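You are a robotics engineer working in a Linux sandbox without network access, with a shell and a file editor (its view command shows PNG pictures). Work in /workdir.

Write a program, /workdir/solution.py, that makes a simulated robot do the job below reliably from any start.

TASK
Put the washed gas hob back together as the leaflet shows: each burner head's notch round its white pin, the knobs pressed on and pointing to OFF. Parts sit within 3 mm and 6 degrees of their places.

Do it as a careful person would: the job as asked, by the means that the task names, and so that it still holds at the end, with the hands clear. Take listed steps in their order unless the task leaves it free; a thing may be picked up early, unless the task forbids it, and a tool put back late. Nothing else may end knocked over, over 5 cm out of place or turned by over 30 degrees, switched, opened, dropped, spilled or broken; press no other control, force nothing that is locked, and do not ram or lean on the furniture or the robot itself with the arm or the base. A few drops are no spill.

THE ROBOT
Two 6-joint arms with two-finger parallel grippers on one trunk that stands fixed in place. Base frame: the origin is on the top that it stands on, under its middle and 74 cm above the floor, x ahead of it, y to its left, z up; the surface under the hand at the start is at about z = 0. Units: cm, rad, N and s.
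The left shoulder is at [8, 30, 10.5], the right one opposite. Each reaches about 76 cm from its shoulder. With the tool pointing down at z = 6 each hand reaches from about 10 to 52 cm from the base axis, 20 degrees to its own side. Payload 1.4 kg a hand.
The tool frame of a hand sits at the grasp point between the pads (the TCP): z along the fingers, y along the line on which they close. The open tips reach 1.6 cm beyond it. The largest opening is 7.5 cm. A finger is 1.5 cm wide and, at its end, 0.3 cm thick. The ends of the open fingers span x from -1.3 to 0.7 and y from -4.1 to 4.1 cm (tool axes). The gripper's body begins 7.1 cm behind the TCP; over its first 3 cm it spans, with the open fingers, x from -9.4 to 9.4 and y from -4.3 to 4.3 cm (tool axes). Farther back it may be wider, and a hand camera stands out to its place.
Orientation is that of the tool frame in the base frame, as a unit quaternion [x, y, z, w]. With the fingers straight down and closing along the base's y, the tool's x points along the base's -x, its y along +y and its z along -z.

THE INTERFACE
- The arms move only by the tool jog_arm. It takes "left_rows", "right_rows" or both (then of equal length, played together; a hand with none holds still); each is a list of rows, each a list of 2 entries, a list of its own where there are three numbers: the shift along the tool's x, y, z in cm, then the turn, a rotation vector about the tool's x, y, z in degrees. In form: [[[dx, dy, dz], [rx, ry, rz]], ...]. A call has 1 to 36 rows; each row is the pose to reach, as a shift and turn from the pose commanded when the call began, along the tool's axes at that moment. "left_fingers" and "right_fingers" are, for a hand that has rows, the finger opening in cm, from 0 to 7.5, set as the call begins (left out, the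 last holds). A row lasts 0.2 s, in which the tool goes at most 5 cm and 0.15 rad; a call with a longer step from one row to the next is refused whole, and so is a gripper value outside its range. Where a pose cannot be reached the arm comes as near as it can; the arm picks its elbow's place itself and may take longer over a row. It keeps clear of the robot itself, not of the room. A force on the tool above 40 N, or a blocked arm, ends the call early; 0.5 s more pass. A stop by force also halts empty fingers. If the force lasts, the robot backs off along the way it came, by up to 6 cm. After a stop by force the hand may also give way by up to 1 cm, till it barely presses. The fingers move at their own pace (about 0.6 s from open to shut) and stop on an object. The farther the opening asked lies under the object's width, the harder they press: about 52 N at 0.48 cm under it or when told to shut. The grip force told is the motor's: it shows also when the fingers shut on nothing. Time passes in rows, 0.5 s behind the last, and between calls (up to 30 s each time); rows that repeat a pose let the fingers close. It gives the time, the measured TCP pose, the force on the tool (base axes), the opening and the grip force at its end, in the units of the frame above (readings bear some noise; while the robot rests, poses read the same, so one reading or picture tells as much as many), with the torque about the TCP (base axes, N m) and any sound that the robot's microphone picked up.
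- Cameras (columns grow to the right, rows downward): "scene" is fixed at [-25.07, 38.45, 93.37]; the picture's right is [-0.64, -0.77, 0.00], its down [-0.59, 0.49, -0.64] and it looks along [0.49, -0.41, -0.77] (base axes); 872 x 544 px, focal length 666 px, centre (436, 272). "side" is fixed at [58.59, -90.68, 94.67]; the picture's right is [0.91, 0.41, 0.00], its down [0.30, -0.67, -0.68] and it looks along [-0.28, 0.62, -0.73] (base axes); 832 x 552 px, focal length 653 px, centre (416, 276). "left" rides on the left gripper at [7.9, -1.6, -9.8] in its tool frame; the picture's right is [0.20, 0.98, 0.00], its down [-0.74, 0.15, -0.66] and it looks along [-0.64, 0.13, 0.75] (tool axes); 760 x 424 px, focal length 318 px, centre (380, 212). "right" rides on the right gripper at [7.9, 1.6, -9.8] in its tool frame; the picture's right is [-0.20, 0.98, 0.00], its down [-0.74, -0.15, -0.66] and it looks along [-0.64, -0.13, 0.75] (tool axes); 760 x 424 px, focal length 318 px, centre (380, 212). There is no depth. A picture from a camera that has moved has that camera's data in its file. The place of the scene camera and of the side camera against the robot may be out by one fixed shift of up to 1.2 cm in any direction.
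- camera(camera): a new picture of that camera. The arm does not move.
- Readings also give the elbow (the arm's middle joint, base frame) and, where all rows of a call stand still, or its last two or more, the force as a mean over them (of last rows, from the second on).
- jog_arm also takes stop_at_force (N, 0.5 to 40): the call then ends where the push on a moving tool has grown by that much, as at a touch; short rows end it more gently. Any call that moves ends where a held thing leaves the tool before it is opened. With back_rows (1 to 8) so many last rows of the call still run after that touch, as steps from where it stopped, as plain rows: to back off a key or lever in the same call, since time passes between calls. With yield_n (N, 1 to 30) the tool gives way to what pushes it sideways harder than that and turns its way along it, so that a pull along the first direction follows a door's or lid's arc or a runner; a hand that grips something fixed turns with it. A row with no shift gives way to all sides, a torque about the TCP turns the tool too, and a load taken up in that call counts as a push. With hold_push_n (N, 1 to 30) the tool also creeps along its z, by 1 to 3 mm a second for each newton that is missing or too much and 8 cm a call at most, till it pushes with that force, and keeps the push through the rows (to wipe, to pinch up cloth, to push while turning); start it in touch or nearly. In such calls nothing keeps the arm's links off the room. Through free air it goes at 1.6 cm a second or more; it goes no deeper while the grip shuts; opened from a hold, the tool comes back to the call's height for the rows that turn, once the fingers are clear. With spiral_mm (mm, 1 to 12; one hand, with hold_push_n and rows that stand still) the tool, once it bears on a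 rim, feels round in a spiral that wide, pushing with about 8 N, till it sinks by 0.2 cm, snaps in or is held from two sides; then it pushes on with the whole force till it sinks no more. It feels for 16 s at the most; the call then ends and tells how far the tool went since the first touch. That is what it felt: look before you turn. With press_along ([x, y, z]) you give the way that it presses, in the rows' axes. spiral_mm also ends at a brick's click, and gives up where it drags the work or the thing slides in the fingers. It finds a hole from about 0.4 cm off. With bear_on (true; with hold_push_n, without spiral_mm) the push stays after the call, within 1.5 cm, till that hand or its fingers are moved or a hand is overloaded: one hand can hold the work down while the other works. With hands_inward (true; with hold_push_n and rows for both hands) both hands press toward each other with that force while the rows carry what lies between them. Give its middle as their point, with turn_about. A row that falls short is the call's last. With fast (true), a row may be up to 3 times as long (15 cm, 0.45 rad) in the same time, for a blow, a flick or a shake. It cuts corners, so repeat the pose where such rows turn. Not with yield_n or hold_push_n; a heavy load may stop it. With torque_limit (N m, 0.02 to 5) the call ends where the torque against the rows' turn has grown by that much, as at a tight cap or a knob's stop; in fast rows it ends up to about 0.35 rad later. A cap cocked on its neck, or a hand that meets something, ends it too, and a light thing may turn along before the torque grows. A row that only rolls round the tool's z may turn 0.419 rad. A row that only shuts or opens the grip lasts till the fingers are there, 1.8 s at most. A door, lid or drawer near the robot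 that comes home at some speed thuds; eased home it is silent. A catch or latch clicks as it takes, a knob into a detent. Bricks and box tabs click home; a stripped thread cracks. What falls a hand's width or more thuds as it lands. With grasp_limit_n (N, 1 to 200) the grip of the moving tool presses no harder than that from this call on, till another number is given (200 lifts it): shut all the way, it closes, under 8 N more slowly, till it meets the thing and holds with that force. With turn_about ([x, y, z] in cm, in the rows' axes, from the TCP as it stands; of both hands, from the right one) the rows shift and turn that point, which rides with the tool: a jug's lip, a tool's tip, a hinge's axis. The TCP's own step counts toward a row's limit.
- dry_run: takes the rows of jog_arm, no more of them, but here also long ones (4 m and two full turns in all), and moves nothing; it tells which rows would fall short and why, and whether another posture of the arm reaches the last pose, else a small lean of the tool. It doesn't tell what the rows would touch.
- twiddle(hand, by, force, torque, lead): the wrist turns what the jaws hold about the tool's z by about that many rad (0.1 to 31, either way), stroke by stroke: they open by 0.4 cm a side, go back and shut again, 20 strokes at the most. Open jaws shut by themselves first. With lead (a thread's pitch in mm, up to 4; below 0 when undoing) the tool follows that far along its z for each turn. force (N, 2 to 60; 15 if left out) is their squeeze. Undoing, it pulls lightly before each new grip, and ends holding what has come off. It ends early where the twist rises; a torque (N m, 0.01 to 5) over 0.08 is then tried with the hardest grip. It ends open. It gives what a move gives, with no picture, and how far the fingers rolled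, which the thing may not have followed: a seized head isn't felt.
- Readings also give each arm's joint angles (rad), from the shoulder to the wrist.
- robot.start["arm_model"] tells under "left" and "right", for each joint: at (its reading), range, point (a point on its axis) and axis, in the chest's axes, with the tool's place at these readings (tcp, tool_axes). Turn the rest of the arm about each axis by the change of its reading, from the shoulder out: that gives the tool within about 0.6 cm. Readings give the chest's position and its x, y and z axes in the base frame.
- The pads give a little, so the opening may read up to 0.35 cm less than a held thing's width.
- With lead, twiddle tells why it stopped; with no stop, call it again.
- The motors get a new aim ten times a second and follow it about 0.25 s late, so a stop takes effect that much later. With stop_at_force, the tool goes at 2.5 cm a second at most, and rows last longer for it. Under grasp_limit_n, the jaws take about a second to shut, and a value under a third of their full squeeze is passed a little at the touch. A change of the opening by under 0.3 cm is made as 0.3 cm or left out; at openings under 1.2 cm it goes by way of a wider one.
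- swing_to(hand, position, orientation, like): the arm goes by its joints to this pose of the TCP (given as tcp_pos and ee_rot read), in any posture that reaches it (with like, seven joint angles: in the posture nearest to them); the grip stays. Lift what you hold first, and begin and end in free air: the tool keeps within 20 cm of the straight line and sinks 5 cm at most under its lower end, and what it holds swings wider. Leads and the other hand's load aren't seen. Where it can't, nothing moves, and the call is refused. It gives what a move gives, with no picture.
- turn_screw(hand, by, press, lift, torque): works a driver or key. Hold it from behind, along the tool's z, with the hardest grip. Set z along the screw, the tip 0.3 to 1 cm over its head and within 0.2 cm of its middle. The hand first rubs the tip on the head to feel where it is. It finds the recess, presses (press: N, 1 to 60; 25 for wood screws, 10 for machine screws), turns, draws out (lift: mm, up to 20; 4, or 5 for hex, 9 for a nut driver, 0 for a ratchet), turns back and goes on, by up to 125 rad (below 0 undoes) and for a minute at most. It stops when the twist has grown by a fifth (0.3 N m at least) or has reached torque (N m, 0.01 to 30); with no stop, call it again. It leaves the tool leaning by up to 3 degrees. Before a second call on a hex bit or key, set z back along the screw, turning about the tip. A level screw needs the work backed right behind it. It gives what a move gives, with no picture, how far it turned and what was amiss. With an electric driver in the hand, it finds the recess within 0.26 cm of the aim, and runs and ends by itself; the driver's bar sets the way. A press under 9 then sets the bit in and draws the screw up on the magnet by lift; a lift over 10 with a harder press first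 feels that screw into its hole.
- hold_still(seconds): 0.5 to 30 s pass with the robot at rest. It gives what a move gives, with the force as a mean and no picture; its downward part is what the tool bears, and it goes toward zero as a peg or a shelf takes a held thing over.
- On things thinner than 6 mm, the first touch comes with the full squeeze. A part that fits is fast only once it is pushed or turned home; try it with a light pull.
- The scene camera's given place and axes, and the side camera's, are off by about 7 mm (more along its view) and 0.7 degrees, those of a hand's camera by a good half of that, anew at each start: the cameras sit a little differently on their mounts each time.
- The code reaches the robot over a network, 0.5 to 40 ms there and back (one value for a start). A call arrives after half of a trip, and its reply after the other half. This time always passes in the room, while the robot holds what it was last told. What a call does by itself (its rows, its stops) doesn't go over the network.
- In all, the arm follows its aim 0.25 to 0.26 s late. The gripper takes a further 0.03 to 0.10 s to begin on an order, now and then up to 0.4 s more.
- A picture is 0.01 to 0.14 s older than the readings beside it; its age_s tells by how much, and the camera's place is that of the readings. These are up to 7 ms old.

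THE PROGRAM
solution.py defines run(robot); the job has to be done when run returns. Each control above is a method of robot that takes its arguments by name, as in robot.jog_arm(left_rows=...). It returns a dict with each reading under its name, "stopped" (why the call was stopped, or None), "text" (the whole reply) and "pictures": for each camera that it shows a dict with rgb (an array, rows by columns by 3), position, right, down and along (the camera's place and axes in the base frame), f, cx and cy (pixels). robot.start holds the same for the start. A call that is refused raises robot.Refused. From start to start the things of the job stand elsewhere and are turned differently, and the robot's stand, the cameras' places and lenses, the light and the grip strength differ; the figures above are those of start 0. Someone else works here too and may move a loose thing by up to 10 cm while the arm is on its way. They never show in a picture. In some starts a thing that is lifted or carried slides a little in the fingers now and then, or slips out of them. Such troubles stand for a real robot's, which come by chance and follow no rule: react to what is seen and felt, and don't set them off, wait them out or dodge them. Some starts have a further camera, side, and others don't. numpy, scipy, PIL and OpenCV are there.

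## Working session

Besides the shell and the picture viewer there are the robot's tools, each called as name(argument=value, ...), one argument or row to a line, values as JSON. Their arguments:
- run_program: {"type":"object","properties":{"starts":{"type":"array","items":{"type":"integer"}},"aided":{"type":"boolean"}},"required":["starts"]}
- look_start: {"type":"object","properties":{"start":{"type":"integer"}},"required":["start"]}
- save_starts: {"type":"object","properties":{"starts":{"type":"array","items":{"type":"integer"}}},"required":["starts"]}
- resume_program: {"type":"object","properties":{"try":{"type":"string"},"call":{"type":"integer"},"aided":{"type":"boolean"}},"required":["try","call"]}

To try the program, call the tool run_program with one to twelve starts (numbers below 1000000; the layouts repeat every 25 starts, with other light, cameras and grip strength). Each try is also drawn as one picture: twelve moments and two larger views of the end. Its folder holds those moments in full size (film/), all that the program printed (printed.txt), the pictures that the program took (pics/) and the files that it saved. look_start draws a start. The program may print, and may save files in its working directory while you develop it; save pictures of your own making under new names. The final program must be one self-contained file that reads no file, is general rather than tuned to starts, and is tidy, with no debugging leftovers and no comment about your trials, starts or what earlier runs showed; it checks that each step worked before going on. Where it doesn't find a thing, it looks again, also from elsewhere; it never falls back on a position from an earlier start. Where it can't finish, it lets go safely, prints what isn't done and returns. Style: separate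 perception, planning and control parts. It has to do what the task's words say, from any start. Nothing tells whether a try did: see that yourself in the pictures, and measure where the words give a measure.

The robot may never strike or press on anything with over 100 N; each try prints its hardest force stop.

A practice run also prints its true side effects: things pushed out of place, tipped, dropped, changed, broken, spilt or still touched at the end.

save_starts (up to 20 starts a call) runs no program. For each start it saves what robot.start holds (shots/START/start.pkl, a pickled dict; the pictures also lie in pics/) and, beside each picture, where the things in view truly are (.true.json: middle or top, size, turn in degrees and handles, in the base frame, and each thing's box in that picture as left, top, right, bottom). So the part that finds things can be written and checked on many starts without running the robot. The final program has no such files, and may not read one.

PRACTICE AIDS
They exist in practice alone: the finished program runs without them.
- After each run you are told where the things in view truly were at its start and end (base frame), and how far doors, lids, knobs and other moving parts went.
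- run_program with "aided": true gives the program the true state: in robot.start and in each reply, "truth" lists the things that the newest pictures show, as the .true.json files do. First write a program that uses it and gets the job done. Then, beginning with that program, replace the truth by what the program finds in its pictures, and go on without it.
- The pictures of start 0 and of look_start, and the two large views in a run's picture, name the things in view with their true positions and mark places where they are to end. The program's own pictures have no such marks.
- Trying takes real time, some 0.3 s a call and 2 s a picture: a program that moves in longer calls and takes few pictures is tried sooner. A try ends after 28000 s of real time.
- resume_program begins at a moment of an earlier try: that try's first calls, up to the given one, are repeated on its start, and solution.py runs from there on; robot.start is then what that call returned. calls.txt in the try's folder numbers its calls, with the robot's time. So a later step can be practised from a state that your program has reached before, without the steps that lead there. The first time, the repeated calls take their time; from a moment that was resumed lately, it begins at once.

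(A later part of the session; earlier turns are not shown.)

```bash
cd /workdir/dev; cat p5_map.py p6_scene.py
```

```text
# ======================================================================================
# Perception: where the things are, and how the cameras and arms err
# ======================================================================================


class Estimate:
    """A Kalman filter. Each owner (a thing, an arm or a fixed camera) has some numbers in it."""

    def __init__(self):
        self.mean, self.covariance, self.owners = np.zeros(0), np.zeros((0, 0)), []

    def index(self, owner):
        return np.flatnonzero([other == owner for other in self.owners])

    def of(self, owner):
        return self.mean[self.index(owner)]

    def forget(self, owner):
        keep = np.array([other != owner for other in self.owners], bool)
        self.mean, self.covariance = self.mean[keep], self.covariance[np.ix_(keep, keep)]
        self.owners = [other for other in self.owners if other != owner]

    def enter(self, owner, mean, spread):
        self.forget(owner)
        self.mean = np.r_[self.mean, mean]
        self.covariance = block_diag(self.covariance, np.diag(np.square(spread)))
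        self.owners += [owner] * len(spread)


class Thing:
    """The hob or a part. Its numbers in the estimate are x, y, z, two tilts and the yaw.

    A part that has gone `astray` may lie at any height and askew; any other lies flat on the table.
    """

    def __init__(self, estimate, kind, astray=False):
        self.estimate, self.kind, self.shape, self.astray = estimate, kind, kind.shape, astray
        self.merit, self.examined = 0.0, False

    @staticmethod
    def place(v):
        return pose(v[:3], turn((v[3], v[4], 0)) @ turn((0, 0, v[5])))

    @property
    def pose(self):
        return self.place(self.estimate.of(self))

    def guess(self, T, across, yaw=rad(10), height=0.02, tilt=rad(0.2)):
        """Forgets what was known of its place: it is at T, give or take these spreads."""
        lean = turn_vector(T[:3, :3] @ turn((0, 0, -yaw_of(T))))
        self.estimate.enter(self, np.r_[T[:3, 3], lean[:2], yaw_of(T)],
                            [across, across, height, tilt, tilt, yaw if self.kind.period else 1e-3])
        return self

    def near(self, T, across):
        """A part lies about at T."""
        if self.astray:
            return self.guess(T, across, height=across, tilt=rad(12))
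        return self.guess(flat(*T[:2, 3], 0, yaw_of(T)), across)


class Sighting:
    """A thing fitted to a view, within what the estimate allows.

    `riders` are shapes fixed to the thing, each with its pose on it; they are fitted along with it.
    `hiding` are shapes that may stand in the way, each with its pose in the camera's frame.
    """

    GOOD = 0.74

    def __init__(self, view, thing, riders=(), hiding=(), tags=None, search=True):
        self.view, self.thing, estimate = view, thing, thing.estimate
        camera, own = estimate.index(view.owner), estimate.index(thing)
        self.index = np.r_[camera, own]
        mean = np.r_[estimate.mean[self.index], np.zeros(6)]

        def seen(v):
            return inv(view.place(v[:len(camera)]) @ from_twist(v[-6:])) @ thing.place(v[len(camera):-6])

        expected = seen(mean)
        slopes = np.array([twist(inv(expected) @ seen(mean + h)) for h in 1e-5 * np.eye(len(mean))]).T / 1e-5
        prior = block_diag(estimate.covariance[np.ix_(self.index, self.index)], np.diag(view.wobble ** 2))
        self.slopes, self.root = slopes[:, :-6], np.linalg.cholesky(slopes @ prior @ slopes.T)
        self.at = lambda x: expected @ from_twist(self.root @ x)
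        group = [(thing.shape, np.eye(4))] + list(riders)
        self.targets = [self._target(member, group, list(hiding), tags) for member in group]
        self.fit = self._search() if search else Fit(self.targets, np.ones(6))
        self.seen, self.score, self.shown = self.at(self.fit.x), self.fit.score, self.fit.shown
        self.surprise = norm(self.fit.x)

    def _target(self, member, group, hiding, tags):
        def others(x):
            return [(other[0], self.at(x) @ other[1]) for other in group if other is not member] + hiding

        return Target(self.view, member[0], lambda x: self.at(x) @ member[1], others, tags)

    def _search(self):
        """Fits from the expected pose and then from others, each first shifted about in the picture."""
        draws, fits = np.random.default_rng(0).normal(size=(12, 6)), []
        for start in np.r_[np.zeros((1, 6)), draws]:
            edges = [target.edges(start) for target in self.targets]
            if sum(len(e.at) for e in edges) < 8:
                return Fit(self.targets, np.ones(6), start, reaches=(2,)) if not fits else max(fits, key=Fit.merit)
            at = [np.concatenate([e.project(target.seen(start + h)) for target, e in zip(self.targets, edges)])
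                  for h in np.r_[np.zeros((1, 6)), 0.01 * np.eye(6)]]
            moves = (np.array(at[1:]) - at[0]) / 0.01
            shifts = moves.mean(1)
            warp = np.sqrt(np.square(moves - shifts[:, None]).sum((0, 2)).mean())
            shift = best_shift(edges, np.clip(3 * np.linalg.norm(shifts, 2), 4, 90) + norm(start @ shifts))
            start = start + shifts @ np.linalg.solve(shifts.T @ shifts + np.eye(2), shift)
            fits.append(Fit(self.targets, np.ones(6), start, (9, 6, 4, 3, 2, 2) if warp > 3 else (5, 3, 2, 2)))
            if fits[-1].score > self.GOOD or len(fits) > warp:
                break
        return max(fits, key=Fit.merit)

    def agreement(self, *tags):
        """How well the thing's edges of these tags are borne out."""
        edges = self.fit.edges[0]
        chosen = edges.tagged(*tags)
        return edges.agreement()[chosen].sum() / (chosen.sum() + 1)

    def merit(self):
        return self.score + self.agreement("mark", "notch") / 4

    def accept(self):
        """Lets the estimate learn from this sighting."""
        estimate = self.thing.estimate
        gain = np.linalg.solve(self.root, self.slopes @ estimate.covariance[self.index]).T
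        estimate.mean = estimate.mean + gain @ self.fit.x
        estimate.covariance = estimate.covariance + gain @ (self.fit.covariance - np.eye(6)) @ gain.T

    @property
    def resolution(self):
        """Pixels to the cm."""
        return self.view.f / self.seen[2, 3]

    def tone(self):
        """The colour of the thing's top, as a share of that of its surroundings."""
        kind, around = self.thing.kind, np.linspace(0, 2 * np.pi, 40, endpoint=False)
        radius, z = kind.face
        colours = []
        for r, height, own in ((radius, z, []), (kind.radius + 1.6, 0, [(kind.shape, self.seen)])):
            points = apply(self.seen, np.c_[r * np.cos(around), r * np.sin(around), 0 * around + height])
            points = points[self.view.in_sight(points, own)]
            if not len(points):
                return np.ones(3)
            colours.append(np.median(self.view.read(self.view.pixels(points), self.view.rgb), axis=0) + 1)
        return colours[0] / colours[1]

    @property
    def pose(self):
        """The thing's pose as this camera has it; the arm that took the picture errs alike nearby."""
        return self.view.place(self.thing.estimate.of(self.view.owner)) @ self.seen


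class Plan:
    """A view laid flat on level planes, to search them for outlines."""

    def __init__(self, view, camera, cell, reach=85):
        self.view, self.camera, self.cell = view, camera, cell
        xs, ys = np.arange(-30, reach, 2.0), np.arange(-reach - 20, reach + 21, 2.0)
        coarse = np.stack(np.meshgrid(xs, ys, [2.0], indexing="ij"), -1)[:, :, 0]
        sight = coarse - camera[:3, 3]
        usable = view.in_sight(apply(inv(camera), coarse.reshape(-1, 3))).reshape(coarse.shape[:2])
        usable &= -sight[..., 2] > 0.28 * norm(sight)
        self.grid = np.zeros((0, 0, 2))
        if usable.any():
            low, high = coarse[usable].min(0)[:2] - 8, coarse[usable].max(0)[:2] + 8
            self.grid = np.stack(np.meshgrid(*(np.arange(a, b, cell) for a, b in zip(low, high)), indexing="ij"), -1)
            self.grid = self.grid.astype(np.float32)
            blur = 0.35 * cell * view.f / np.quantile(norm(sight[usable]), 0.2)
            self.image = cv2.GaussianBlur(np.log(view.grey + 30), (0, 0), max(blur, 0.4))

    def edges(self, z, faint):
        """Direction towards the brighter side, and strength from 0 to 1, of the edges on the plane at z."""
        points = apply(inv(self.camera), np.dstack([self.grid, np.full(self.grid.shape[:2], z)]))
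        pixels = self.view.pixels(points)
        level = cv2.GaussianBlur(self.view.read(pixels, self.image), (0, 0), 0.6)
        gx, gy = (cv2.Sobel(level, cv2.CV_32F, *d, ksize=3) / 4 for d in ((0, 1), (1, 0)))
        size = np.hypot(gx, gy) + 1e-6
        return gx / size, gy / size, np.minimum(size / faint, 1) * (self.view.inside(pixels) & (points[..., 2] > 1))

    @staticmethod
    def facing(edges, angle, signed):
        gx, gy, strength = edges
        match = gx * np.float32(np.cos(angle)) + gy * np.float32(np.sin(angle))
        match = np.square(np.square(np.square(np.maximum(match, 0) if signed else match)))
        return cv2.dilate((match * strength).astype(np.float32), cv2.getStructuringElement(cv2.MORPH_CROSS, (3, 3)))

    def fetch(self, layer, offset):
        """For each cell, the layer's value at that offset from it."""
        i, j = np.round(np.divide(offset, self.cell))
        return cv2.warpAffine(layer, np.float32([[1, 0, -j], [0, 1, -i]]), layer.shape[::-1], flags=cv2.INTER_NEAREST)

    def circles(self, circles, signed, level=0.0):
        """For each cell, how well it is the middle of circles (radius, z of near half, z of far half, bright side)."""
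        total, count = 0, 24
        away = self.grid - self.camera[:2, 3].astype(np.float32)
        for radius, near, far, bright in circles:
            edges = [self.edges(level + z, 0.2 if signed else 0.1) for z in (near, far)]
            for a in np.arange(count) * 2 * np.pi / count:
                out = np.array([np.cos(a), np.sin(a)], np.float32)
                halves = [self.fetch(self.facing(e, a + np.pi * (bright < 0), signed), radius * out) for e in edges]
                total = total + np.where(away @ out < -radius, *halves)
        return total / (count * len(circles))

    def peaks(self, scores, least, most):
        top = (scores >= cv2.dilate(scores, np.ones((11, 11), np.uint8))) & (scores > least)
        found = sorted(zip(scores[top].tolist(), self.grid[top].tolist()), reverse=True)
        return found[:most]

    def hobs(self):
        """The likeliest poses of the hob, the best first."""
        if not self.grid.size:
            return []
        edges = self.edges(HOB_TOP, 0.1)
        burners = [self.circles([*HOB.circles, (1.9 if size == "large" else 1.3, CUP_TOP, CUP_TOP, 1),
                                 (1.4 if size == "large" else 0.8, CUP_TOP, CUP_TOP, 1)], False, HOB_TOP) for size in BURNERS]
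        found = []
        for yaw in rad(np.arange(-90, 91, 2.0)):
            axes, total = turn((0, 0, yaw))[:2, :2], 0
            for k in (0, 1):
                layer = self.facing(edges, yaw + k * np.pi / 2, False)
                along = np.linspace(-0.95, 0.95, 16)[:, None] * HOB_HALF[1 - k] * axes[:, 1 - k]
                side = sum(self.fetch(layer, offset) for offset in along) / 16
                total = total + sum(self.fetch(side, sign * HOB_HALF[k] * axes[:, k]) for sign in (1, -1))
            total = total + 2 * sum(self.fetch(layer, axes @ at) for layer, at in zip(burners, BURNERS.values()))
            found += [(score, *at, yaw) for score, at in self.peaks(total, 1.0, 2)]
        distinct = []
        for _, x, y, yaw in sorted(found, reverse=True):
            if all(np.hypot(x - T[0, 3], y - T[1, 3]) + 20 * abs(yaw - yaw_of(T)) > 3 for T in distinct):
                distinct.append(flat(x, y, HOB_TOP, yaw))
        return distinct[:5]


def likely_turns(view, kind, seen, hiding=()):
    """The turns about its own axis that lay a part's details best on the picture."""
    step = rad({"head": 2, "support": 5, "knob": 10}[kind.family])
    angles = np.arange(0, kind.period - 1e-6, step)
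    scores = []
    for angle in angles:
        agreement = Edges(view, kind.shape, seen @ flat(0, 0, 0, angle), hiding, TURNED_TAGS).measure(3).agreement(1.5)
        scores.append(agreement.sum() / (len(agreement) + 3))
    scores = np.array(scores)
    peaks = np.flatnonzero((scores >= np.roll(scores, 1)) & (scores >= np.roll(scores, -1)))
    return angles[peaks[np.argsort(-scores[peaks])[:3]]]


def examine(view, thing, T, hiding):
    """Fits a part that is about at T and turned anyhow. Returns the sighting that its guess is left at."""
    kind = thing.kind
    sighting = Sighting(view, thing.near(T, 3.0), hiding=hiding, tags=ROUND_TAGS, search=False)
    if not kind.period or sighting.score < 0.3 or kind.family == "head" and sighting.resolution < SHARP:
        return sighting
    options = [sighting.pose @ flat(0, 0, 0, angle) for angle in likely_turns(view, kind, sighting.seen, hiding)]
    trials = [Sighting(view, thing.near(option, 3.0), hiding=hiding, search=False) for option in options]
    best = int(np.argmax([trial.merit() for trial in trials]))
    thing.near(options[best], 3.0)
    return trials[best]


class HandView(View):
    """A picture of a hand's camera, which is placed by the arm's joints."""

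    def __init__(self, picture, hand):
        super().__init__(picture)
        self.owner, self.wobble = hand.side, np.r_[[0.08] * 3, [rad(0.25)] * 3]
        self.arm, self.q, self.mount, self.opening = hand.nominal, hand.q, hand.mount, hand.opening

    def place(self, errors):
        return self.arm.erring(errors).tool(self.q) @ self.mount

    def fingers(self, mount):
        return [(shape, inv(mount) @ pose((0, sign * self.opening / 2, 0))) for sign, shape in FINGERS.items()]


def fit_mount(views):
    """Where a hand's camera truly sits in the tool's frame, from the outlines of the fingers; None if they don't show."""
    told = views[0].mount

    def target(view, k):
        return Target(view.pinned(told), view.fingers(told)[k][0], lambda x: view.fingers(told @ from_twist(x))[k][1])

    targets = [target(view, k) for view in views for k in (0, 1)]
    for each in targets:
        each.view.blockers = []
    fits = [Fit(targets, [0.4] * 3 + [rad(0.3)] * 3, (*start, 0, 0, 0, 0), (10, 6, 3, 2, 2))
            for start in itertools.product((-0.4, 0, 0.4), repeat=2)]
    best = max(fits, key=lambda fit: fit.score)
    return told @ from_twist(best.x) if best.score > 0.6 else None


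def measure(view, kind, expected, across, tilt, yaw, hiding=()):
    """Fits a part that is about at `expected` in the camera's frame, give or take these spreads."""
    pinned, turned = view.pinned(inv(expected)), (0, 1, -1) if kind.family == "head" else (0,)
    pitch = kind.shape.slots[1] - kind.shape.slots[0] if kind.family == "head" else 0
    trials = [Sighting(pinned, Thing(Estimate(), kind).guess(flat(0, 0, 0, k * pitch), across, yaw, across, tilt), hiding=hiding)
              for k in turned]
    return max(trials, key=Sighting.merit)


def plausible(sighting, least=0.66):
    """Whether what was fitted looks like that kind of part, in outline and in colour."""
    kind, tone = sighting.thing.kind, sighting.tone()
    low, high = {"head": (0.42, 1.5), "ring": (0, 0.8)}.get(kind.family, (0, 0.55))
    return (sighting.score > least and sighting.shown > 0.4 and low < tone.mean() < high
            and tone.max() < 1.4 * tone.min() and (kind is not KNOB or sighting.agreement("mark") > 0.3))


class Scene:
    """All that is known of the table: the hob, the parts that lie about and the parts that are in place."""

    def __init__(self):
        self.estimate, self.hands = Estimate(), {}
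        self.hob, self.loose, self.placed, self.views = None, [], [], []

    def add_hand(self, hand):
        self.hands[hand.side] = hand
        self.estimate.enter(hand.side, np.zeros(9), np.r_[rad([0.6, 0.8, 0.8, 3, 2.5, 2.5]), 1.2, 1.0, 0.4])

    def arm(self, hand):
        return hand.nominal.erring(self.estimate.of(hand.side))

    def camera(self, view):
        return view.place(self.estimate.of(view.owner))

    def view(self, name, picture):
        if name in self.hands:
            view = HandView(picture, self.hands[name])
            view.blockers = view.fingers(view.mount) + [(PALM, inv(view.mount))]
        else:
            view = View(picture)
            view.owner = name
            if not len(self.estimate.index(name)):
                self.estimate.enter(name, np.zeros(6), [0.9, 0.9, 1.1] + [rad(0.6)] * 3)
        world = inv(self.camera(view))
        view.blockers += [(MAST, world)]
        view.blockers += [(self.arm(hand).body(hand.q, whole=side != name), world) for side, hand in self.hands.items()]
        return view

    def things(self, without=None):
        """The shapes on the table with their poses."""
        things = [(part.shape, part.pose) for part in self.loose if part is not without]
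        if self.hob and without is not self.hob:
            things += [(HOB.shape, self.hob.pose)] + [(shape, self.hob.pose @ T) for shape, T in self.placed]
        return things

    def hiding(self, view, without=None):
        """What may hide something in a view, with poses in the camera's frame."""
        world, hand = inv(self.camera(view)), self.hands.get(view.owner)
        things = [(shape, world @ T) for shape, T in self.things(without)]
        return things + ([(hand.load.shape, inv(view.mount) @ hand.held)] if hand and hand.load else [])

    def find_hob(self, view):
        for T in Plan(view, self.camera(view), 0.4).hobs():
            hob = Thing(self.estimate, HOB).guess(T, 3.0, rad(4))
            sighting = Sighting(view, hob, search=view.owner in self.hands)
            if sighting.score > 0.68 and sighting.shown > 0.4 and sighting.agreement("cup") > 0.6:
                sighting.accept()
                self.hob = hob
                return
            self.estimate.forget(hob)

    def sight_hob(self, view, hiding=()):
        """Finds the hob in a view, learning from it how that camera errs. None if it doesn't show well."""
        sighting = Sighting(view, self.hob, self.placed, self.hiding(view, self.hob) + list(hiding))
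        if sighting.score < 0.58 or sighting.fit.count < 50 or sighting.surprise > 7:
            return None
        sighting.accept()
        return sighting

    def on_table(self, points):
        """Which of these points are where a loose part can lie: not under the hob, in the leaflet or beyond the wall."""
        x, y, _ = apply(inv(self.hob.pose), points).T
        return (x < WALL_AT - 1) & ((x < -HOB_HALF[0] - 1) | (np.abs(y) > HOB_HALF[1] + 1))

    def search(self, view, kinds):
        """Looks for parts of these kinds all over the table in a view, and adds them to the loose ones."""
        camera = self.camera(view)
        plan, hiding = Plan(view, camera, 0.25), self.hiding(view)[len(self.loose):]
        for kind in kinds if plan.grid.size else ():
            peaks = plan.peaks(plan.circles(kind.circles, kind.shape.dark), 0.55, 40)
            spots = np.array([(*at, kind.height / 2) for _, at in peaks]).reshape(-1, 3)
            for at in spots[self.on_table(spots) & view.in_sight(apply(inv(camera), spots), hiding)][:5]:
                part = Thing(self.estimate, kind)
                sighting = examine(view, part, flat(*at[:2]), hiding)
                self.estimate.forget(part)
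                if plausible(sighting):
                    self._note(part, sighting)

    def _note(self, part, sighting):
        """Keeps a find, unless a better one has its place."""
        T = sighting.pose
        part.merit = sighting.score * min(1, sighting.shown / 0.8) ** 0.5 - 0.5 / sighting.resolution
        rivals = [other for other in self.loose
                  if norm((other.pose - T)[:2, 3]) < 0.7 * (other.kind.radius + part.kind.radius)]
        if all(part.merit > other.merit for other in rivals):
            for other in rivals:
                self.remove(other)
            self.loose.append(part.near(T, 1.0))

    def add(self, kind, T, astray=False):
        """Notes a part that the robot itself has left at T."""
        part = Thing(self.estimate, kind, astray).near(T, 1.0)
        part.merit = 1.0 + astray
        self.loose.append(part)
        return part

    def remove(self, part):
        self.loose.remove(part)
        self.estimate.forget(part)

    def parts(self, kind, merit=0.0):
        return sorted((part for part in self.loose if part.kind is kind and part.merit > merit), key=lambda part: -part.merit)

    def sight_part(self, view, part):
        """Finds a loose part from close by, where it was or near it. None if it isn't there."""
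        hiding, before = self.hiding(view, part), part.pose
        sighting = Sighting(view, part, hiding=hiding) if part.examined else None
        if not (sighting and sighting.score > 0.55 and sighting.shown > 0.3 and sighting.surprise < 4.5):
            sighting = Sighting(view, part.near(before, 1.0), hiding=hiding, tags=ROUND_TAGS)
            sighting = examine(view, part, sighting.pose, hiding)
            if not plausible(sighting, 0.6):
                part.near(before, 1.0)
                return None
        sighting.accept()
        part.merit, part.examined = max(part.merit, sighting.score), part.examined or sighting.resolution >= SHARP
        return sighting

    def sight_load(self, view):
        """The pose in the tool's frame of the part that the view's hand holds, or None if it isn't there."""
        hand = self.hands[view.owner]
        for across, angle in ((0.15, rad(2.5)), (0.5, rad(12))):
            sighting = measure(view, hand.load, inv(view.mount) @ hand.held, across, angle, angle)
            if sighting.score > 0.35:
                return view.mount @ sighting.seen
        return None

    def is_bare(self, at, radius):
        """Whether one of the views of the table shows it bare all over this circle."""
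        grid = np.stack(np.meshgrid(*[np.arange(-radius, radius, 0.4)] * 2, [0.0]), -1)[:, :, 0]
        within = norm(grid) < radius
        for view in self.views:
            points = apply(inv(self.camera(view)), grid + (*at[:2], 0))
            if view.in_sight(points[within]).mean() > 0.97 and view.f / points[..., 2].max() > 3:
                colours = np.log(view.read(view.pixels(points), view.rgb) + 30)
                detail = cv2.GaussianBlur(colours, (0, 0), 0.8) - cv2.GaussianBlur(colours, (0, 0), 3)
                if np.abs(detail[within]).max() < 0.1 and np.ptp(np.median(colours[within], axis=0)) < 0.35:
                    return True
        return False
```

```bash
cd /workdir/dev; cat p7_plan.py
```

```text
# ======================================================================================
# Planning: clearances, paths, grasps and places to look from
# ======================================================================================

LEAFLET, BACKDROP = (Shape([Block([(x, y, z) for y in ends for x, z in ((12.5, -5), (36, -5), (36, 22), (29, 22))])])
                     for ends in ((-31, 29), (-150, 150)))
WALL = Shape([Block.box((WALL_AT, 60), (-150, 150), (-5, 90)), Block.box((WALL_AT - 2.3, 60), (-150, 150), (9, 13))])
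TALLEST = 6.3


def finger_spheres(opening):
    """Spheres (x, y, z, radius) in the tool's frame that outline both fingers."""
    levels, rows = np.array(FINGER_LEVELS[::-1]), []
    for z in (FINGER_TIP - 0.13, 0.2, -1.4, -3.3, -5.3):
        back, front, outer = (np.interp(z, levels[:, 0], levels[:, k]) for k in (1, 2, 4))
        rows += [(x, sign * (opening / 2 + outer - 0.13), z, 0.13)
                 for x in np.linspace(back + 0.13, front - 0.13, 3) for sign in (1, -1)]
    return np.array(rows)


def load_spheres(kind, held):
    """Spheres in the tool's frame that outline a held part."""
    a = np.linspace(0, 2 * np.pi, 16, endpoint=False)
    low = {"head": HEAD_BOTTOM, "cap": CAP_BOTTOM}.get(kind.family, 0)
    rings = ((kind.radius, low), (kind.radius, kind.height), (kind.radius / 2, 0))
    points = np.concatenate([np.c_[r * np.cos(a), r * np.sin(a), 0 * a + z] for r, z in rings])
    return np.c_[apply(held, points), np.zeros(len(points))]


class Planner:
    """Plans for one arm among obstacles, each a shape with its pose."""

    PALM_SPHERES = np.array([(x, y, -9.4, 3.0) for x in (-7, -2) for y in (-3.5, 0, 3.5)]
                            + [(8.5, 1.2, -10.8, 3.1), (8.5, -1.2, -10.8, 3.1), (4, 0, -13, 2.4)])
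    # The robot refuses poses in which these come too close to its own base, upper arm or mast.
    GUARDS = np.array([(0, 3.9, 0.6, 0.8), (0, -3.9, 0.6, 0.8), (-3, 4.4, -5.5, 3.9), (-3, -4.4, -5.5, 3.9),
                       (-4.4, 0, -10, 8.3), (8.5, 2, -11.8, 2.1), (8.5, -2, -11.8, 2.1)])
    MAST_GUARDS = [Rod((0, 0, 0), (0, 0, 3), 5.45), Rod((0, 0, 4), (-6.5, 0, 34), 1.2)]
    MARGIN = 2.0

    def __init__(self, arm, obstacles, opening=7.5, load=None):
        self.arm, self.obstacles = arm, obstacles
        self.spheres = np.r_[finger_spheres(opening), self.PALM_SPHERES]
        self.load = np.zeros((0, 4)) if load is None else load_spheres(*load)

    @staticmethod
    def carried(T, spheres):
        return T[..., None, :3, 3] + spheres[:, :3] @ np.swapaxes(T[..., :3, :3], -1, -2)

    def distance(self, points):
        """From each point to the nearest obstacle or the table."""
        return np.min([points[..., 2]] + [shape.distance(T, points) for shape, T in self.obstacles], axis=0)

    def clearances(self, q):
        """How far the arm and its load stay from the obstacles, from the table and from the robot itself."""
        T, (shoulder, elbow, _, _), _ = self.arm.chain(q)
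        spheres = np.r_[self.spheres, self.load]
        links = [(a + s * (b - a), radius) for a, b, radius in self.arm.links(q) for s in (0.5, 1)]
        points = np.concatenate([self.carried(T, spheres), np.stack([p for p, _ in links], -2)], -2)
        radii = np.r_[spheres[:, 3], [radius for _, radius in links]]
        guards = np.r_[self.GUARDS, self.load - (0, 0, 0, 1.0)]
        near, upper = self.carried(T, guards), (elbow - shoulder)[..., None, :]
        along = np.clip(((near - shoulder[..., None, :]) * upper).sum(-1) / self.arm.UPPER[2] ** 2, 0, 1)
        own = [norm(near - shoulder[..., None, :] - along[..., None] * upper) - 3.9]
        own += [rod.distance(near) for rod in [Rod(self.arm.base, self.arm.base + 8 * UP, 6.1)] + self.MAST_GUARDS]
        return ((self.distance(points) - radii).min(-1), (points[..., 2] - radii).min(-1),
                (np.min(own, axis=0) - guards[:, 3]).min(-1))

    def rate(self, T, least=0.12):
        """What it costs to hold the tool at these poses: more the tighter it gets, and inf if it can't be done."""
        q, stretch = self.arm.solve(T)
        room = self.arm.room(q)
        able = (stretch > 0.7) & (room > 0.06)
        cost = np.full(able.shape, np.inf)
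        if able.any():
            clear, height, own = self.clearances(q[able])
            clear = np.where(clear < height - 1e-6, clear, np.maximum(clear, 3))
            soft = 2 * np.exp(-clear / 0.6) + 2 * np.exp(-own / 1.0) + 2 * np.exp(-room[able] / 0.1)
            soft += 3 * np.exp(-stretch[able] / 2.5) + 0.05 * np.square(q[able][:, 4:]).sum(1)
            cost[able] = np.where((clear > least) & (height > 0.05) & (own > -1.2), soft, np.inf)
        return cost

    def _vias(self, start, goal):
        """Raised postures at the start's azimuth, at the goal's and halfway, each with what it costs."""
        groups = []
        for like in (start, goal, (start + goal) / 2):
            group = []
            for out, up in itertools.product((12, 18, 24, 30, 36), (21, 25, 29, 33, 38)):
                shoulder, elbow, stretch = self.arm.bend(out, up)
                pitch = like[1:4].sum() - shoulder - elbow
                q = np.r_[like[0], shoulder, elbow, min(pitch, self.arm.high[3] - 0.1), like[4:]]
                if stretch > 2 and self.arm.room(q) > 0.05:
                    group.append((q, 0.02 * up + 2 * (pitch - q[3])))
            groups.append(group)
        return groups

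    def path(self, start, goal):
        """Postures to pass through in straight joint moves, or None. It keeps low, yet above whatever may lie about."""
        ends = np.array([start, goal])
        tips, (clear, height, own) = self.arm.tool(ends)[:, :3, 3], self.clearances(ends)
        checked = {}

        def free(a, b):
            key = (a.tobytes(), b.tobytes())
            if key not in checked:
                q = np.linspace(a, b, int(np.abs(b - a).max() / 0.035) + 2)
                offsets = self.arm.tool(q)[:, None, :3, 3] - tips
                away, aside = norm(offsets), np.maximum(norm(offsets[..., :2]) - 3, 0)
                needs = (np.minimum(self.MARGIN, (clear - 0.2 + 0.15 * away).min(1)),
                         np.minimum(TALLEST + 1, (height - 0.5 + 0.35 * aside).min(1)),
                         np.minimum(1.2, (own - 0.3 + 0.1 * away).min(1)))
                checked[key] = all(np.all(have >= need) for have, need in zip(self.clearances(q), needs))
            return checked[key]

        near, far, middle = self._vias(start, goal)
        routes = [[]] + [[via] for via in near + far + middle] + [[a, b] for a in near for b in far]

        def cost(route):
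            steps = np.diff([start] + [q for q, _ in route] + [goal], axis=0)
            return norm(steps * (1, 1, 1, 0.4, 0.3, 0.2)).sum() + sum(extra for _, extra in route)

        for route in sorted(routes, key=cost):
            postures = [start] + [q for q, _ in route] + [goal]
            legs = list(zip(postures, postures[1:]))
            if all(free(*leg) for leg in [legs[0], legs[-1]] + legs):
                return postures[1:]
        return None

    def lookouts(self):
        """Postures from which the hand's camera overlooks the table."""
        grid = itertools.product(range(-135, 136, 15), (17, 23, 30, 37, 45), (12, 17, 24), (-15, 0, 15, 30), range(-90, 91, 45))
        azimuth, out, z, lean, aside = np.array(list(grid), float).T
        at = self.arm.base + np.c_[out * np.cos(rad(azimuth)), out * np.sin(rad(azimuth)), z]
        q, stretch = self.arm.solve(poses(at, tool_axes(rad(azimuth + aside), rad(lean))))
        q = q[(stretch > 3) & (self.arm.room(q) > 0.12)]
        clear, height, own = self.clearances(q)
        return q[(clear > 3.5) & (height > TALLEST + 3) & (own > 2)]


def prospect(cameras, points):
    """How well each of these hand camera poses shows each point, from 0 to 1, fingers allowed for."""
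    sight = points - cameras[:, None, :3, 3]
    right, down, along = np.moveaxis(sight @ cameras[:, :3, :3], -1, 0)
    framed = (np.abs(right) < along) & (down > -0.58 * along) & (down < 0.55 * along)
    framed &= (down < 0.03 * along) | (np.abs(right) > 0.6 * along)
    return framed * np.clip((-sight[..., 2] / norm(sight) - 0.35) / 0.3, 0, 1) * np.minimum(1, 30 / norm(sight))


class Hold:
    """A way to hold a part: the tool's pose in the part's frame, and what speaks against it.

    The fingers shut across `heading` on the upright line through `at`, and reach down to the height `tip`.
    """

    def __init__(self, at, heading, lean, tip, width, opening, cost):
        axes = tool_axes(heading, rad(lean))
        corners = np.array([(x, 0, FINGER_TIP) for x in FINGER_LEVELS[0][1:3]]) @ axes.T
        contact = axes @ (0.07 + 0.35 * np.clip(lean / 20, -1, 1), 0, FINGER_TIP)
        self.tool = pose((at[0] - contact[0], at[1] - contact[1], tip - corners[:, 2].min()), axes)
        self.width, self.opening, self.cost = width, opening, cost + ((lean - 5) / 28) ** 2


def holds(kind):
    """All ways to hold a kind of part. The dearer ones open less, or take it higher, for where there is little room."""
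    leans, family, R = range(-30, 41, 5), kind.family, kind.radius
    if family == "ring":
        return [Hold((0, side * (R - 0.12)), 0, lean, 0.55, 0.24, 2.2, 0) for side in (1, -1) for lean in leans]
    if family == "cap":
        return [Hold((0, 0), 0, lean, 0.55, 2 * R, min(7.5, 2 * R + gap), cost)
                for gap, cost in ((2, 0), (0.9, 1.5)) for lean in leans]
    if family == "head":
        return [Hold((0, 0), rad(180 + aside + back), lean, tip, 2 * R, min(7.5, 2 * R + gap),
                     cost + (aside / 70) ** 2 + back / 180)
                for gap, tip, cost in ((2, 1.35, 0), (0.9, 1.75, 2)) for aside in range(-56, 57, 8) for back in (0, 180)
                for lean in leans]
    if family == "knob":
        ways = ((0, 1.7, 3.1, 0), (0, 2.0, 2.1, 1.5), (0.7, 2.0, 2.1, 3), (-0.7, 2.0, 2.1, 3))
        return ([Hold((along, 0), heading, lean, tip, 1.1, opening, cost)
                 for along, tip, opening, cost in ways for heading in (0, np.pi) for lean in leans]
                + [Hold((0, 0), rad(heading), lean, 0.4, 3.45, 5.2, 3) for heading in range(0, 360, 15) for lean in leans])
    return [Hold((out, 0), rad(back + askew), lean, 4.9, 0.73, 2.8, (out - 3.2) / 2 + abs(askew) / 4 + (back == 0) / 4)
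            for out in (3.2, 5.2) for back in (0, 180) for askew in (0, -12, 12, -24, 24) for lean in range(-25, 61, 5)]


def symmetries(kind):
    """The turns about its axis that leave a part as it is."""
    return poses(np.zeros(3), turns(2, np.arange(0, 2 * np.pi - 1e-6, kind.period or rad(10))))


HOLDS = {kind: holds(kind) for kind in KINDS}


def rate_holds(arm, obstacles, kind, T, rise, chosen=None):
    """For each hold of a part at T: the least cost of it there and `rise` above, and the part's pose that gives it."""
    options, frames = HOLDS[kind], T @ symmetries(kind)
    chosen = np.ones(len(options), bool) if chosen is None else chosen
    costs = np.full((len(options), len(frames)), np.inf)
    for opening in {hold.opening for hold in options}:
        rows = np.flatnonzero(chosen & [hold.opening == opening for hold in options])
        if len(rows):
            planner = Planner(arm, obstacles, opening)
            tools = frames @ np.array([options[i].tool for i in rows])[:, None]
            raised = poses(tools[..., :3, 3] + rise * UP, tools[..., :3, :3])
            costs[rows] = planner.rate(tools) + planner.rate(raised)
    return costs.min(1), frames[costs.argmin(1)]



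class Seat:
    """A part's place on the hob."""

    # For each family: the height it is carried to, the one it is lined up at, and the one under which it is in.
    LEVELS = {"ring": (4.4, 1.0, 0.25), "head": (2.8, 1.5, 0.3), "cap": (2.4, 0.95, 0.38), "support": (6.3, 2.2, 0.5),
              "knob": (2.8, 1.5, 0.45)}

    def __init__(self, name, kind, at, z=0.0, yaw=0.0):
        self.name, self.kind, self.pose = name, kind, flat(*at, z, rad(yaw))
        self.high, self.low, self.entered = self.LEVELS[kind.family]

    @staticmethod
    def fits(off):
        """Whether a part that is off its place by this pose sits right."""
        return norm(off[:2, 3]) < 0.24 and abs(off[2, 3]) < 0.2 and norm(turn_vector(off)) < rad(4.5)


STEPS = [[Seat(f"the {size} burner's spill ring", RING, at) for size, at in BURNERS.items()],
         *([Seat(f"the {size} burner head", HEADS[size], at, CUP_TOP - HEAD_BOTTOM, 180)] for size, at in BURNERS.items()),
         *([Seat(f"the {size} burner cap", CAPS[size], at, 3.07)] for size, at in BURNERS.items()),
         [Seat(f"the {size} burner's pan support", SUPPORT, at, yaw=45) for size, at in BURNERS.items()],
         [Seat(f"the {side} knob", KNOB, at, 0.27) for side, at in zip(("left", "right"), SPINDLES)]]
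PICK_RISE = 4.0


def parked(hand):
    """The posture in which an arm waits, drawn in and turned outwards."""
    return np.array([rad(40) * np.sign(hand.nominal.base[1]), -0.7, 0.62, 1.35, 0, 0])


def obstacles(scene, hand, without=None):
    """What a hand has to keep clear of while the other arm waits."""
    waiting = [(scene.arm(other).body(parked(other)), np.eye(4)) for other in scene.hands.values() if other is not hand]
    return scene.things(without) + waiting + [(LEAFLET, scene.hob.pose), (WALL, scene.hob.pose), (MAST, np.eye(4))]


def planner_for(scene, hand, opening=None, without=None):
    load = (hand.load, hand.held) if hand.load else None
    return Planner(scene.arm(hand), obstacles(scene, hand, without), hand.opening if opening is None else opening, load)


def outlooks(scene, hand):
    """Postures from which a hand overlooks the table, and its camera's poses there."""
    arm = scene.arm(hand)
    postures = Planner(arm, obstacles(scene, hand) + [(BACKDROP, scene.hob.pose)]).lookouts()
    return postures, arm.tool(postures) @ hand.mount


def exposure(scene, camera, part):
    """The share of a part's rim that nothing known hides from a camera."""
    a = np.linspace(0, 2 * np.pi, 12, endpoint=False)
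    rays = apply(part.pose, np.c_[np.cos(a), np.sin(a), 0 * a] * part.kind.radius + 0.3 * UP) - camera[:3, 3]
    return np.all([shape.entry(T, camera[:3, 3], rays) > 1 for shape, T in scene.things(part)], axis=0).mean()


def close_looks(scene, part, busy):
    """Hands and postures to look at a part from close by, the best first. `busy` is the hand last in use."""
    heading, lean, short, z = np.array(list(itertools.product(rad(range(0, 360, 20)), rad(range(-20, 41, 10)),
                                                              (0, 3.5), (9, 11.5)))).T
    at = part.pose[:3, 3] + np.c_[-short * np.cos(heading), -short * np.sin(heading), z]
    tools, options = poses(at, tool_axes(heading, lean)), []
    for hand in scene.hands.values():
        planner, cameras = planner_for(scene, hand, 7.5), tools @ hand.mount
        postures = planner.arm.solve(tools)[0]
        costs = planner.rate(tools, least=1.5) + (hand is not busy) + 0.15 * norm(postures - hand.q) + 0.3 * z
        costs[prospect(cameras, part.pose[None, :3, 3])[:, 0] < 0.9] = np.inf
        options += [(costs[i] + 6 * (1 - exposure(scene, cameras[i], part)), hand, postures[i])
                    for i in np.argsort(costs)[:25] if np.isfinite(costs[i])]
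    return [option[1:] for option in sorted(options, key=lambda option: option[0])]


class Grasp:
    """A plan to take a part that lies at `origin` with a hold, and to bring it to `goal`."""

    def __init__(self, hand, hold, origin, goal, cost):
        self.hand, self.hold, self.origin, self.goal, self.cost = hand, hold, origin, goal, cost


class Ratings:
    """What all holds of a part cost for a hand, with the part at one place."""

    def __init__(self, scene, hand, part, T, rise, chosen=None):
        self.hand, self.holds = hand, HOLDS[part.kind]
        self.costs, self.frames = rate_holds(scene.arm(hand), obstacles(scene, hand, part), part.kind, T, rise, chosen)
        self.able = np.isfinite(self.costs)

    def best(self, count):
        """Marks the cheapest holds."""
        costs = self.costs + [hold.cost for hold in self.holds]
        return self.able & (costs <= np.sort(costs)[count])

    def towards(self, there, failed=()):
        """The best grasp from here to there. Tool poses like those that have `failed` cost more."""
        costs = self.costs + there.costs + [hold.cost for hold in self.holds]
        tools = self.frames @ np.array([hold.tool for hold in self.holds])
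        for hand, T in failed:
            if hand is self.hand:
                costs += 3 * np.exp(-np.square((tools - T)[:, :3] * (3, 3, 3, 0.4)).sum((1, 2)))
        i = costs.argmin()
        return Grasp(self.hand, self.holds[i], self.frames[i], there.frames[i], costs[i])


def plan_direct(scene, part, seats, busy, failed):
    """The best grasp that brings a part straight to one of the seats, and that seat."""
    options = []
    for hand in scene.hands.values():
        here = Ratings(scene, hand, part, part.pose, PICK_RISE)
        for seat in seats:
            there = Ratings(scene, hand, part, scene.hob.pose @ seat.pose, seat.high, here.able)
            options.append((here.towards(there, failed), seat))
    return min(options, key=lambda option: option[0].cost + 0.4 * (option[0].hand is not busy))


def free_spots(scene, kind, hands, near, without=None):
    """Bare spots on the table that these hands reach at ease, the best first."""
    spots = np.array(list(itertools.product(np.arange(14, 50, 3.0), np.arange(-60, 61, 3.0), [0.5])))
    room = np.min([shape.distance(T, spots) for shape, T in obstacles(scene, hands[0], without)], axis=0) - kind.radius
    strain = np.mean([np.square((norm(spots - hand.nominal.base) - 31) / 7) for hand in hands], axis=0)
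    rank = np.where(room > 2.5, strain + 6 / np.maximum(room, 1) + norm(spots - near) / 30, np.inf)
    while np.isfinite(rank.min()):
        spot, bare = spots[rank.argmin()], scene.is_bare(spots[rank.argmin()], kind.radius + 1.5)
        rank[norm(spots - spot) < (7 if bare else 1)] = np.inf
        if bare:
            yield spot


def plan_relays(scene, part, seat, failed):
    """Grasps that bring a part to a spot on the table from which it can go to its seat, each with the cost of both."""
    kind, hands = part.kind, list(scene.hands.values())
    takes = [Ratings(scene, hand, part, part.pose, PICK_RISE) for hand in hands]
    sets = [Ratings(scene, hand, part, scene.hob.pose @ seat.pose, seat.high) for hand in hands]
    first, last = (min(ratings, key=lambda each: each.costs.min()) for ratings in (takes, sets))
    for spot in itertools.islice(free_spots(scene, kind, [first.hand, last.hand], part.pose[:3, 3], part), 8):
        options = []
        for yaw in np.arange(0, kind.period or 1e-3, rad(30)):
            T = flat(*spot[:2], 0, yaw)
            there = first.towards(Ratings(scene, first.hand, part, T, PICK_RISE, first.best(60)), failed)
            onward = Ratings(scene, last.hand, part, T, PICK_RISE, last.best(60)).towards(last)
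            options.append((there, there.cost + onward.cost))
        grasp, cost = min(options, key=lambda option: option[1])
        if np.isfinite(cost):
            yield grasp, cost


def like(kind, T, planned):
    """The pose T of a part, turned by a symmetry of the part to be as near as can be to the planned one."""
    extra = yaw_of(inv(planned) @ T)
    return T @ flat(0, 0, 0, (wrap(extra, kind.period) if kind.period else 0) - extra)
```

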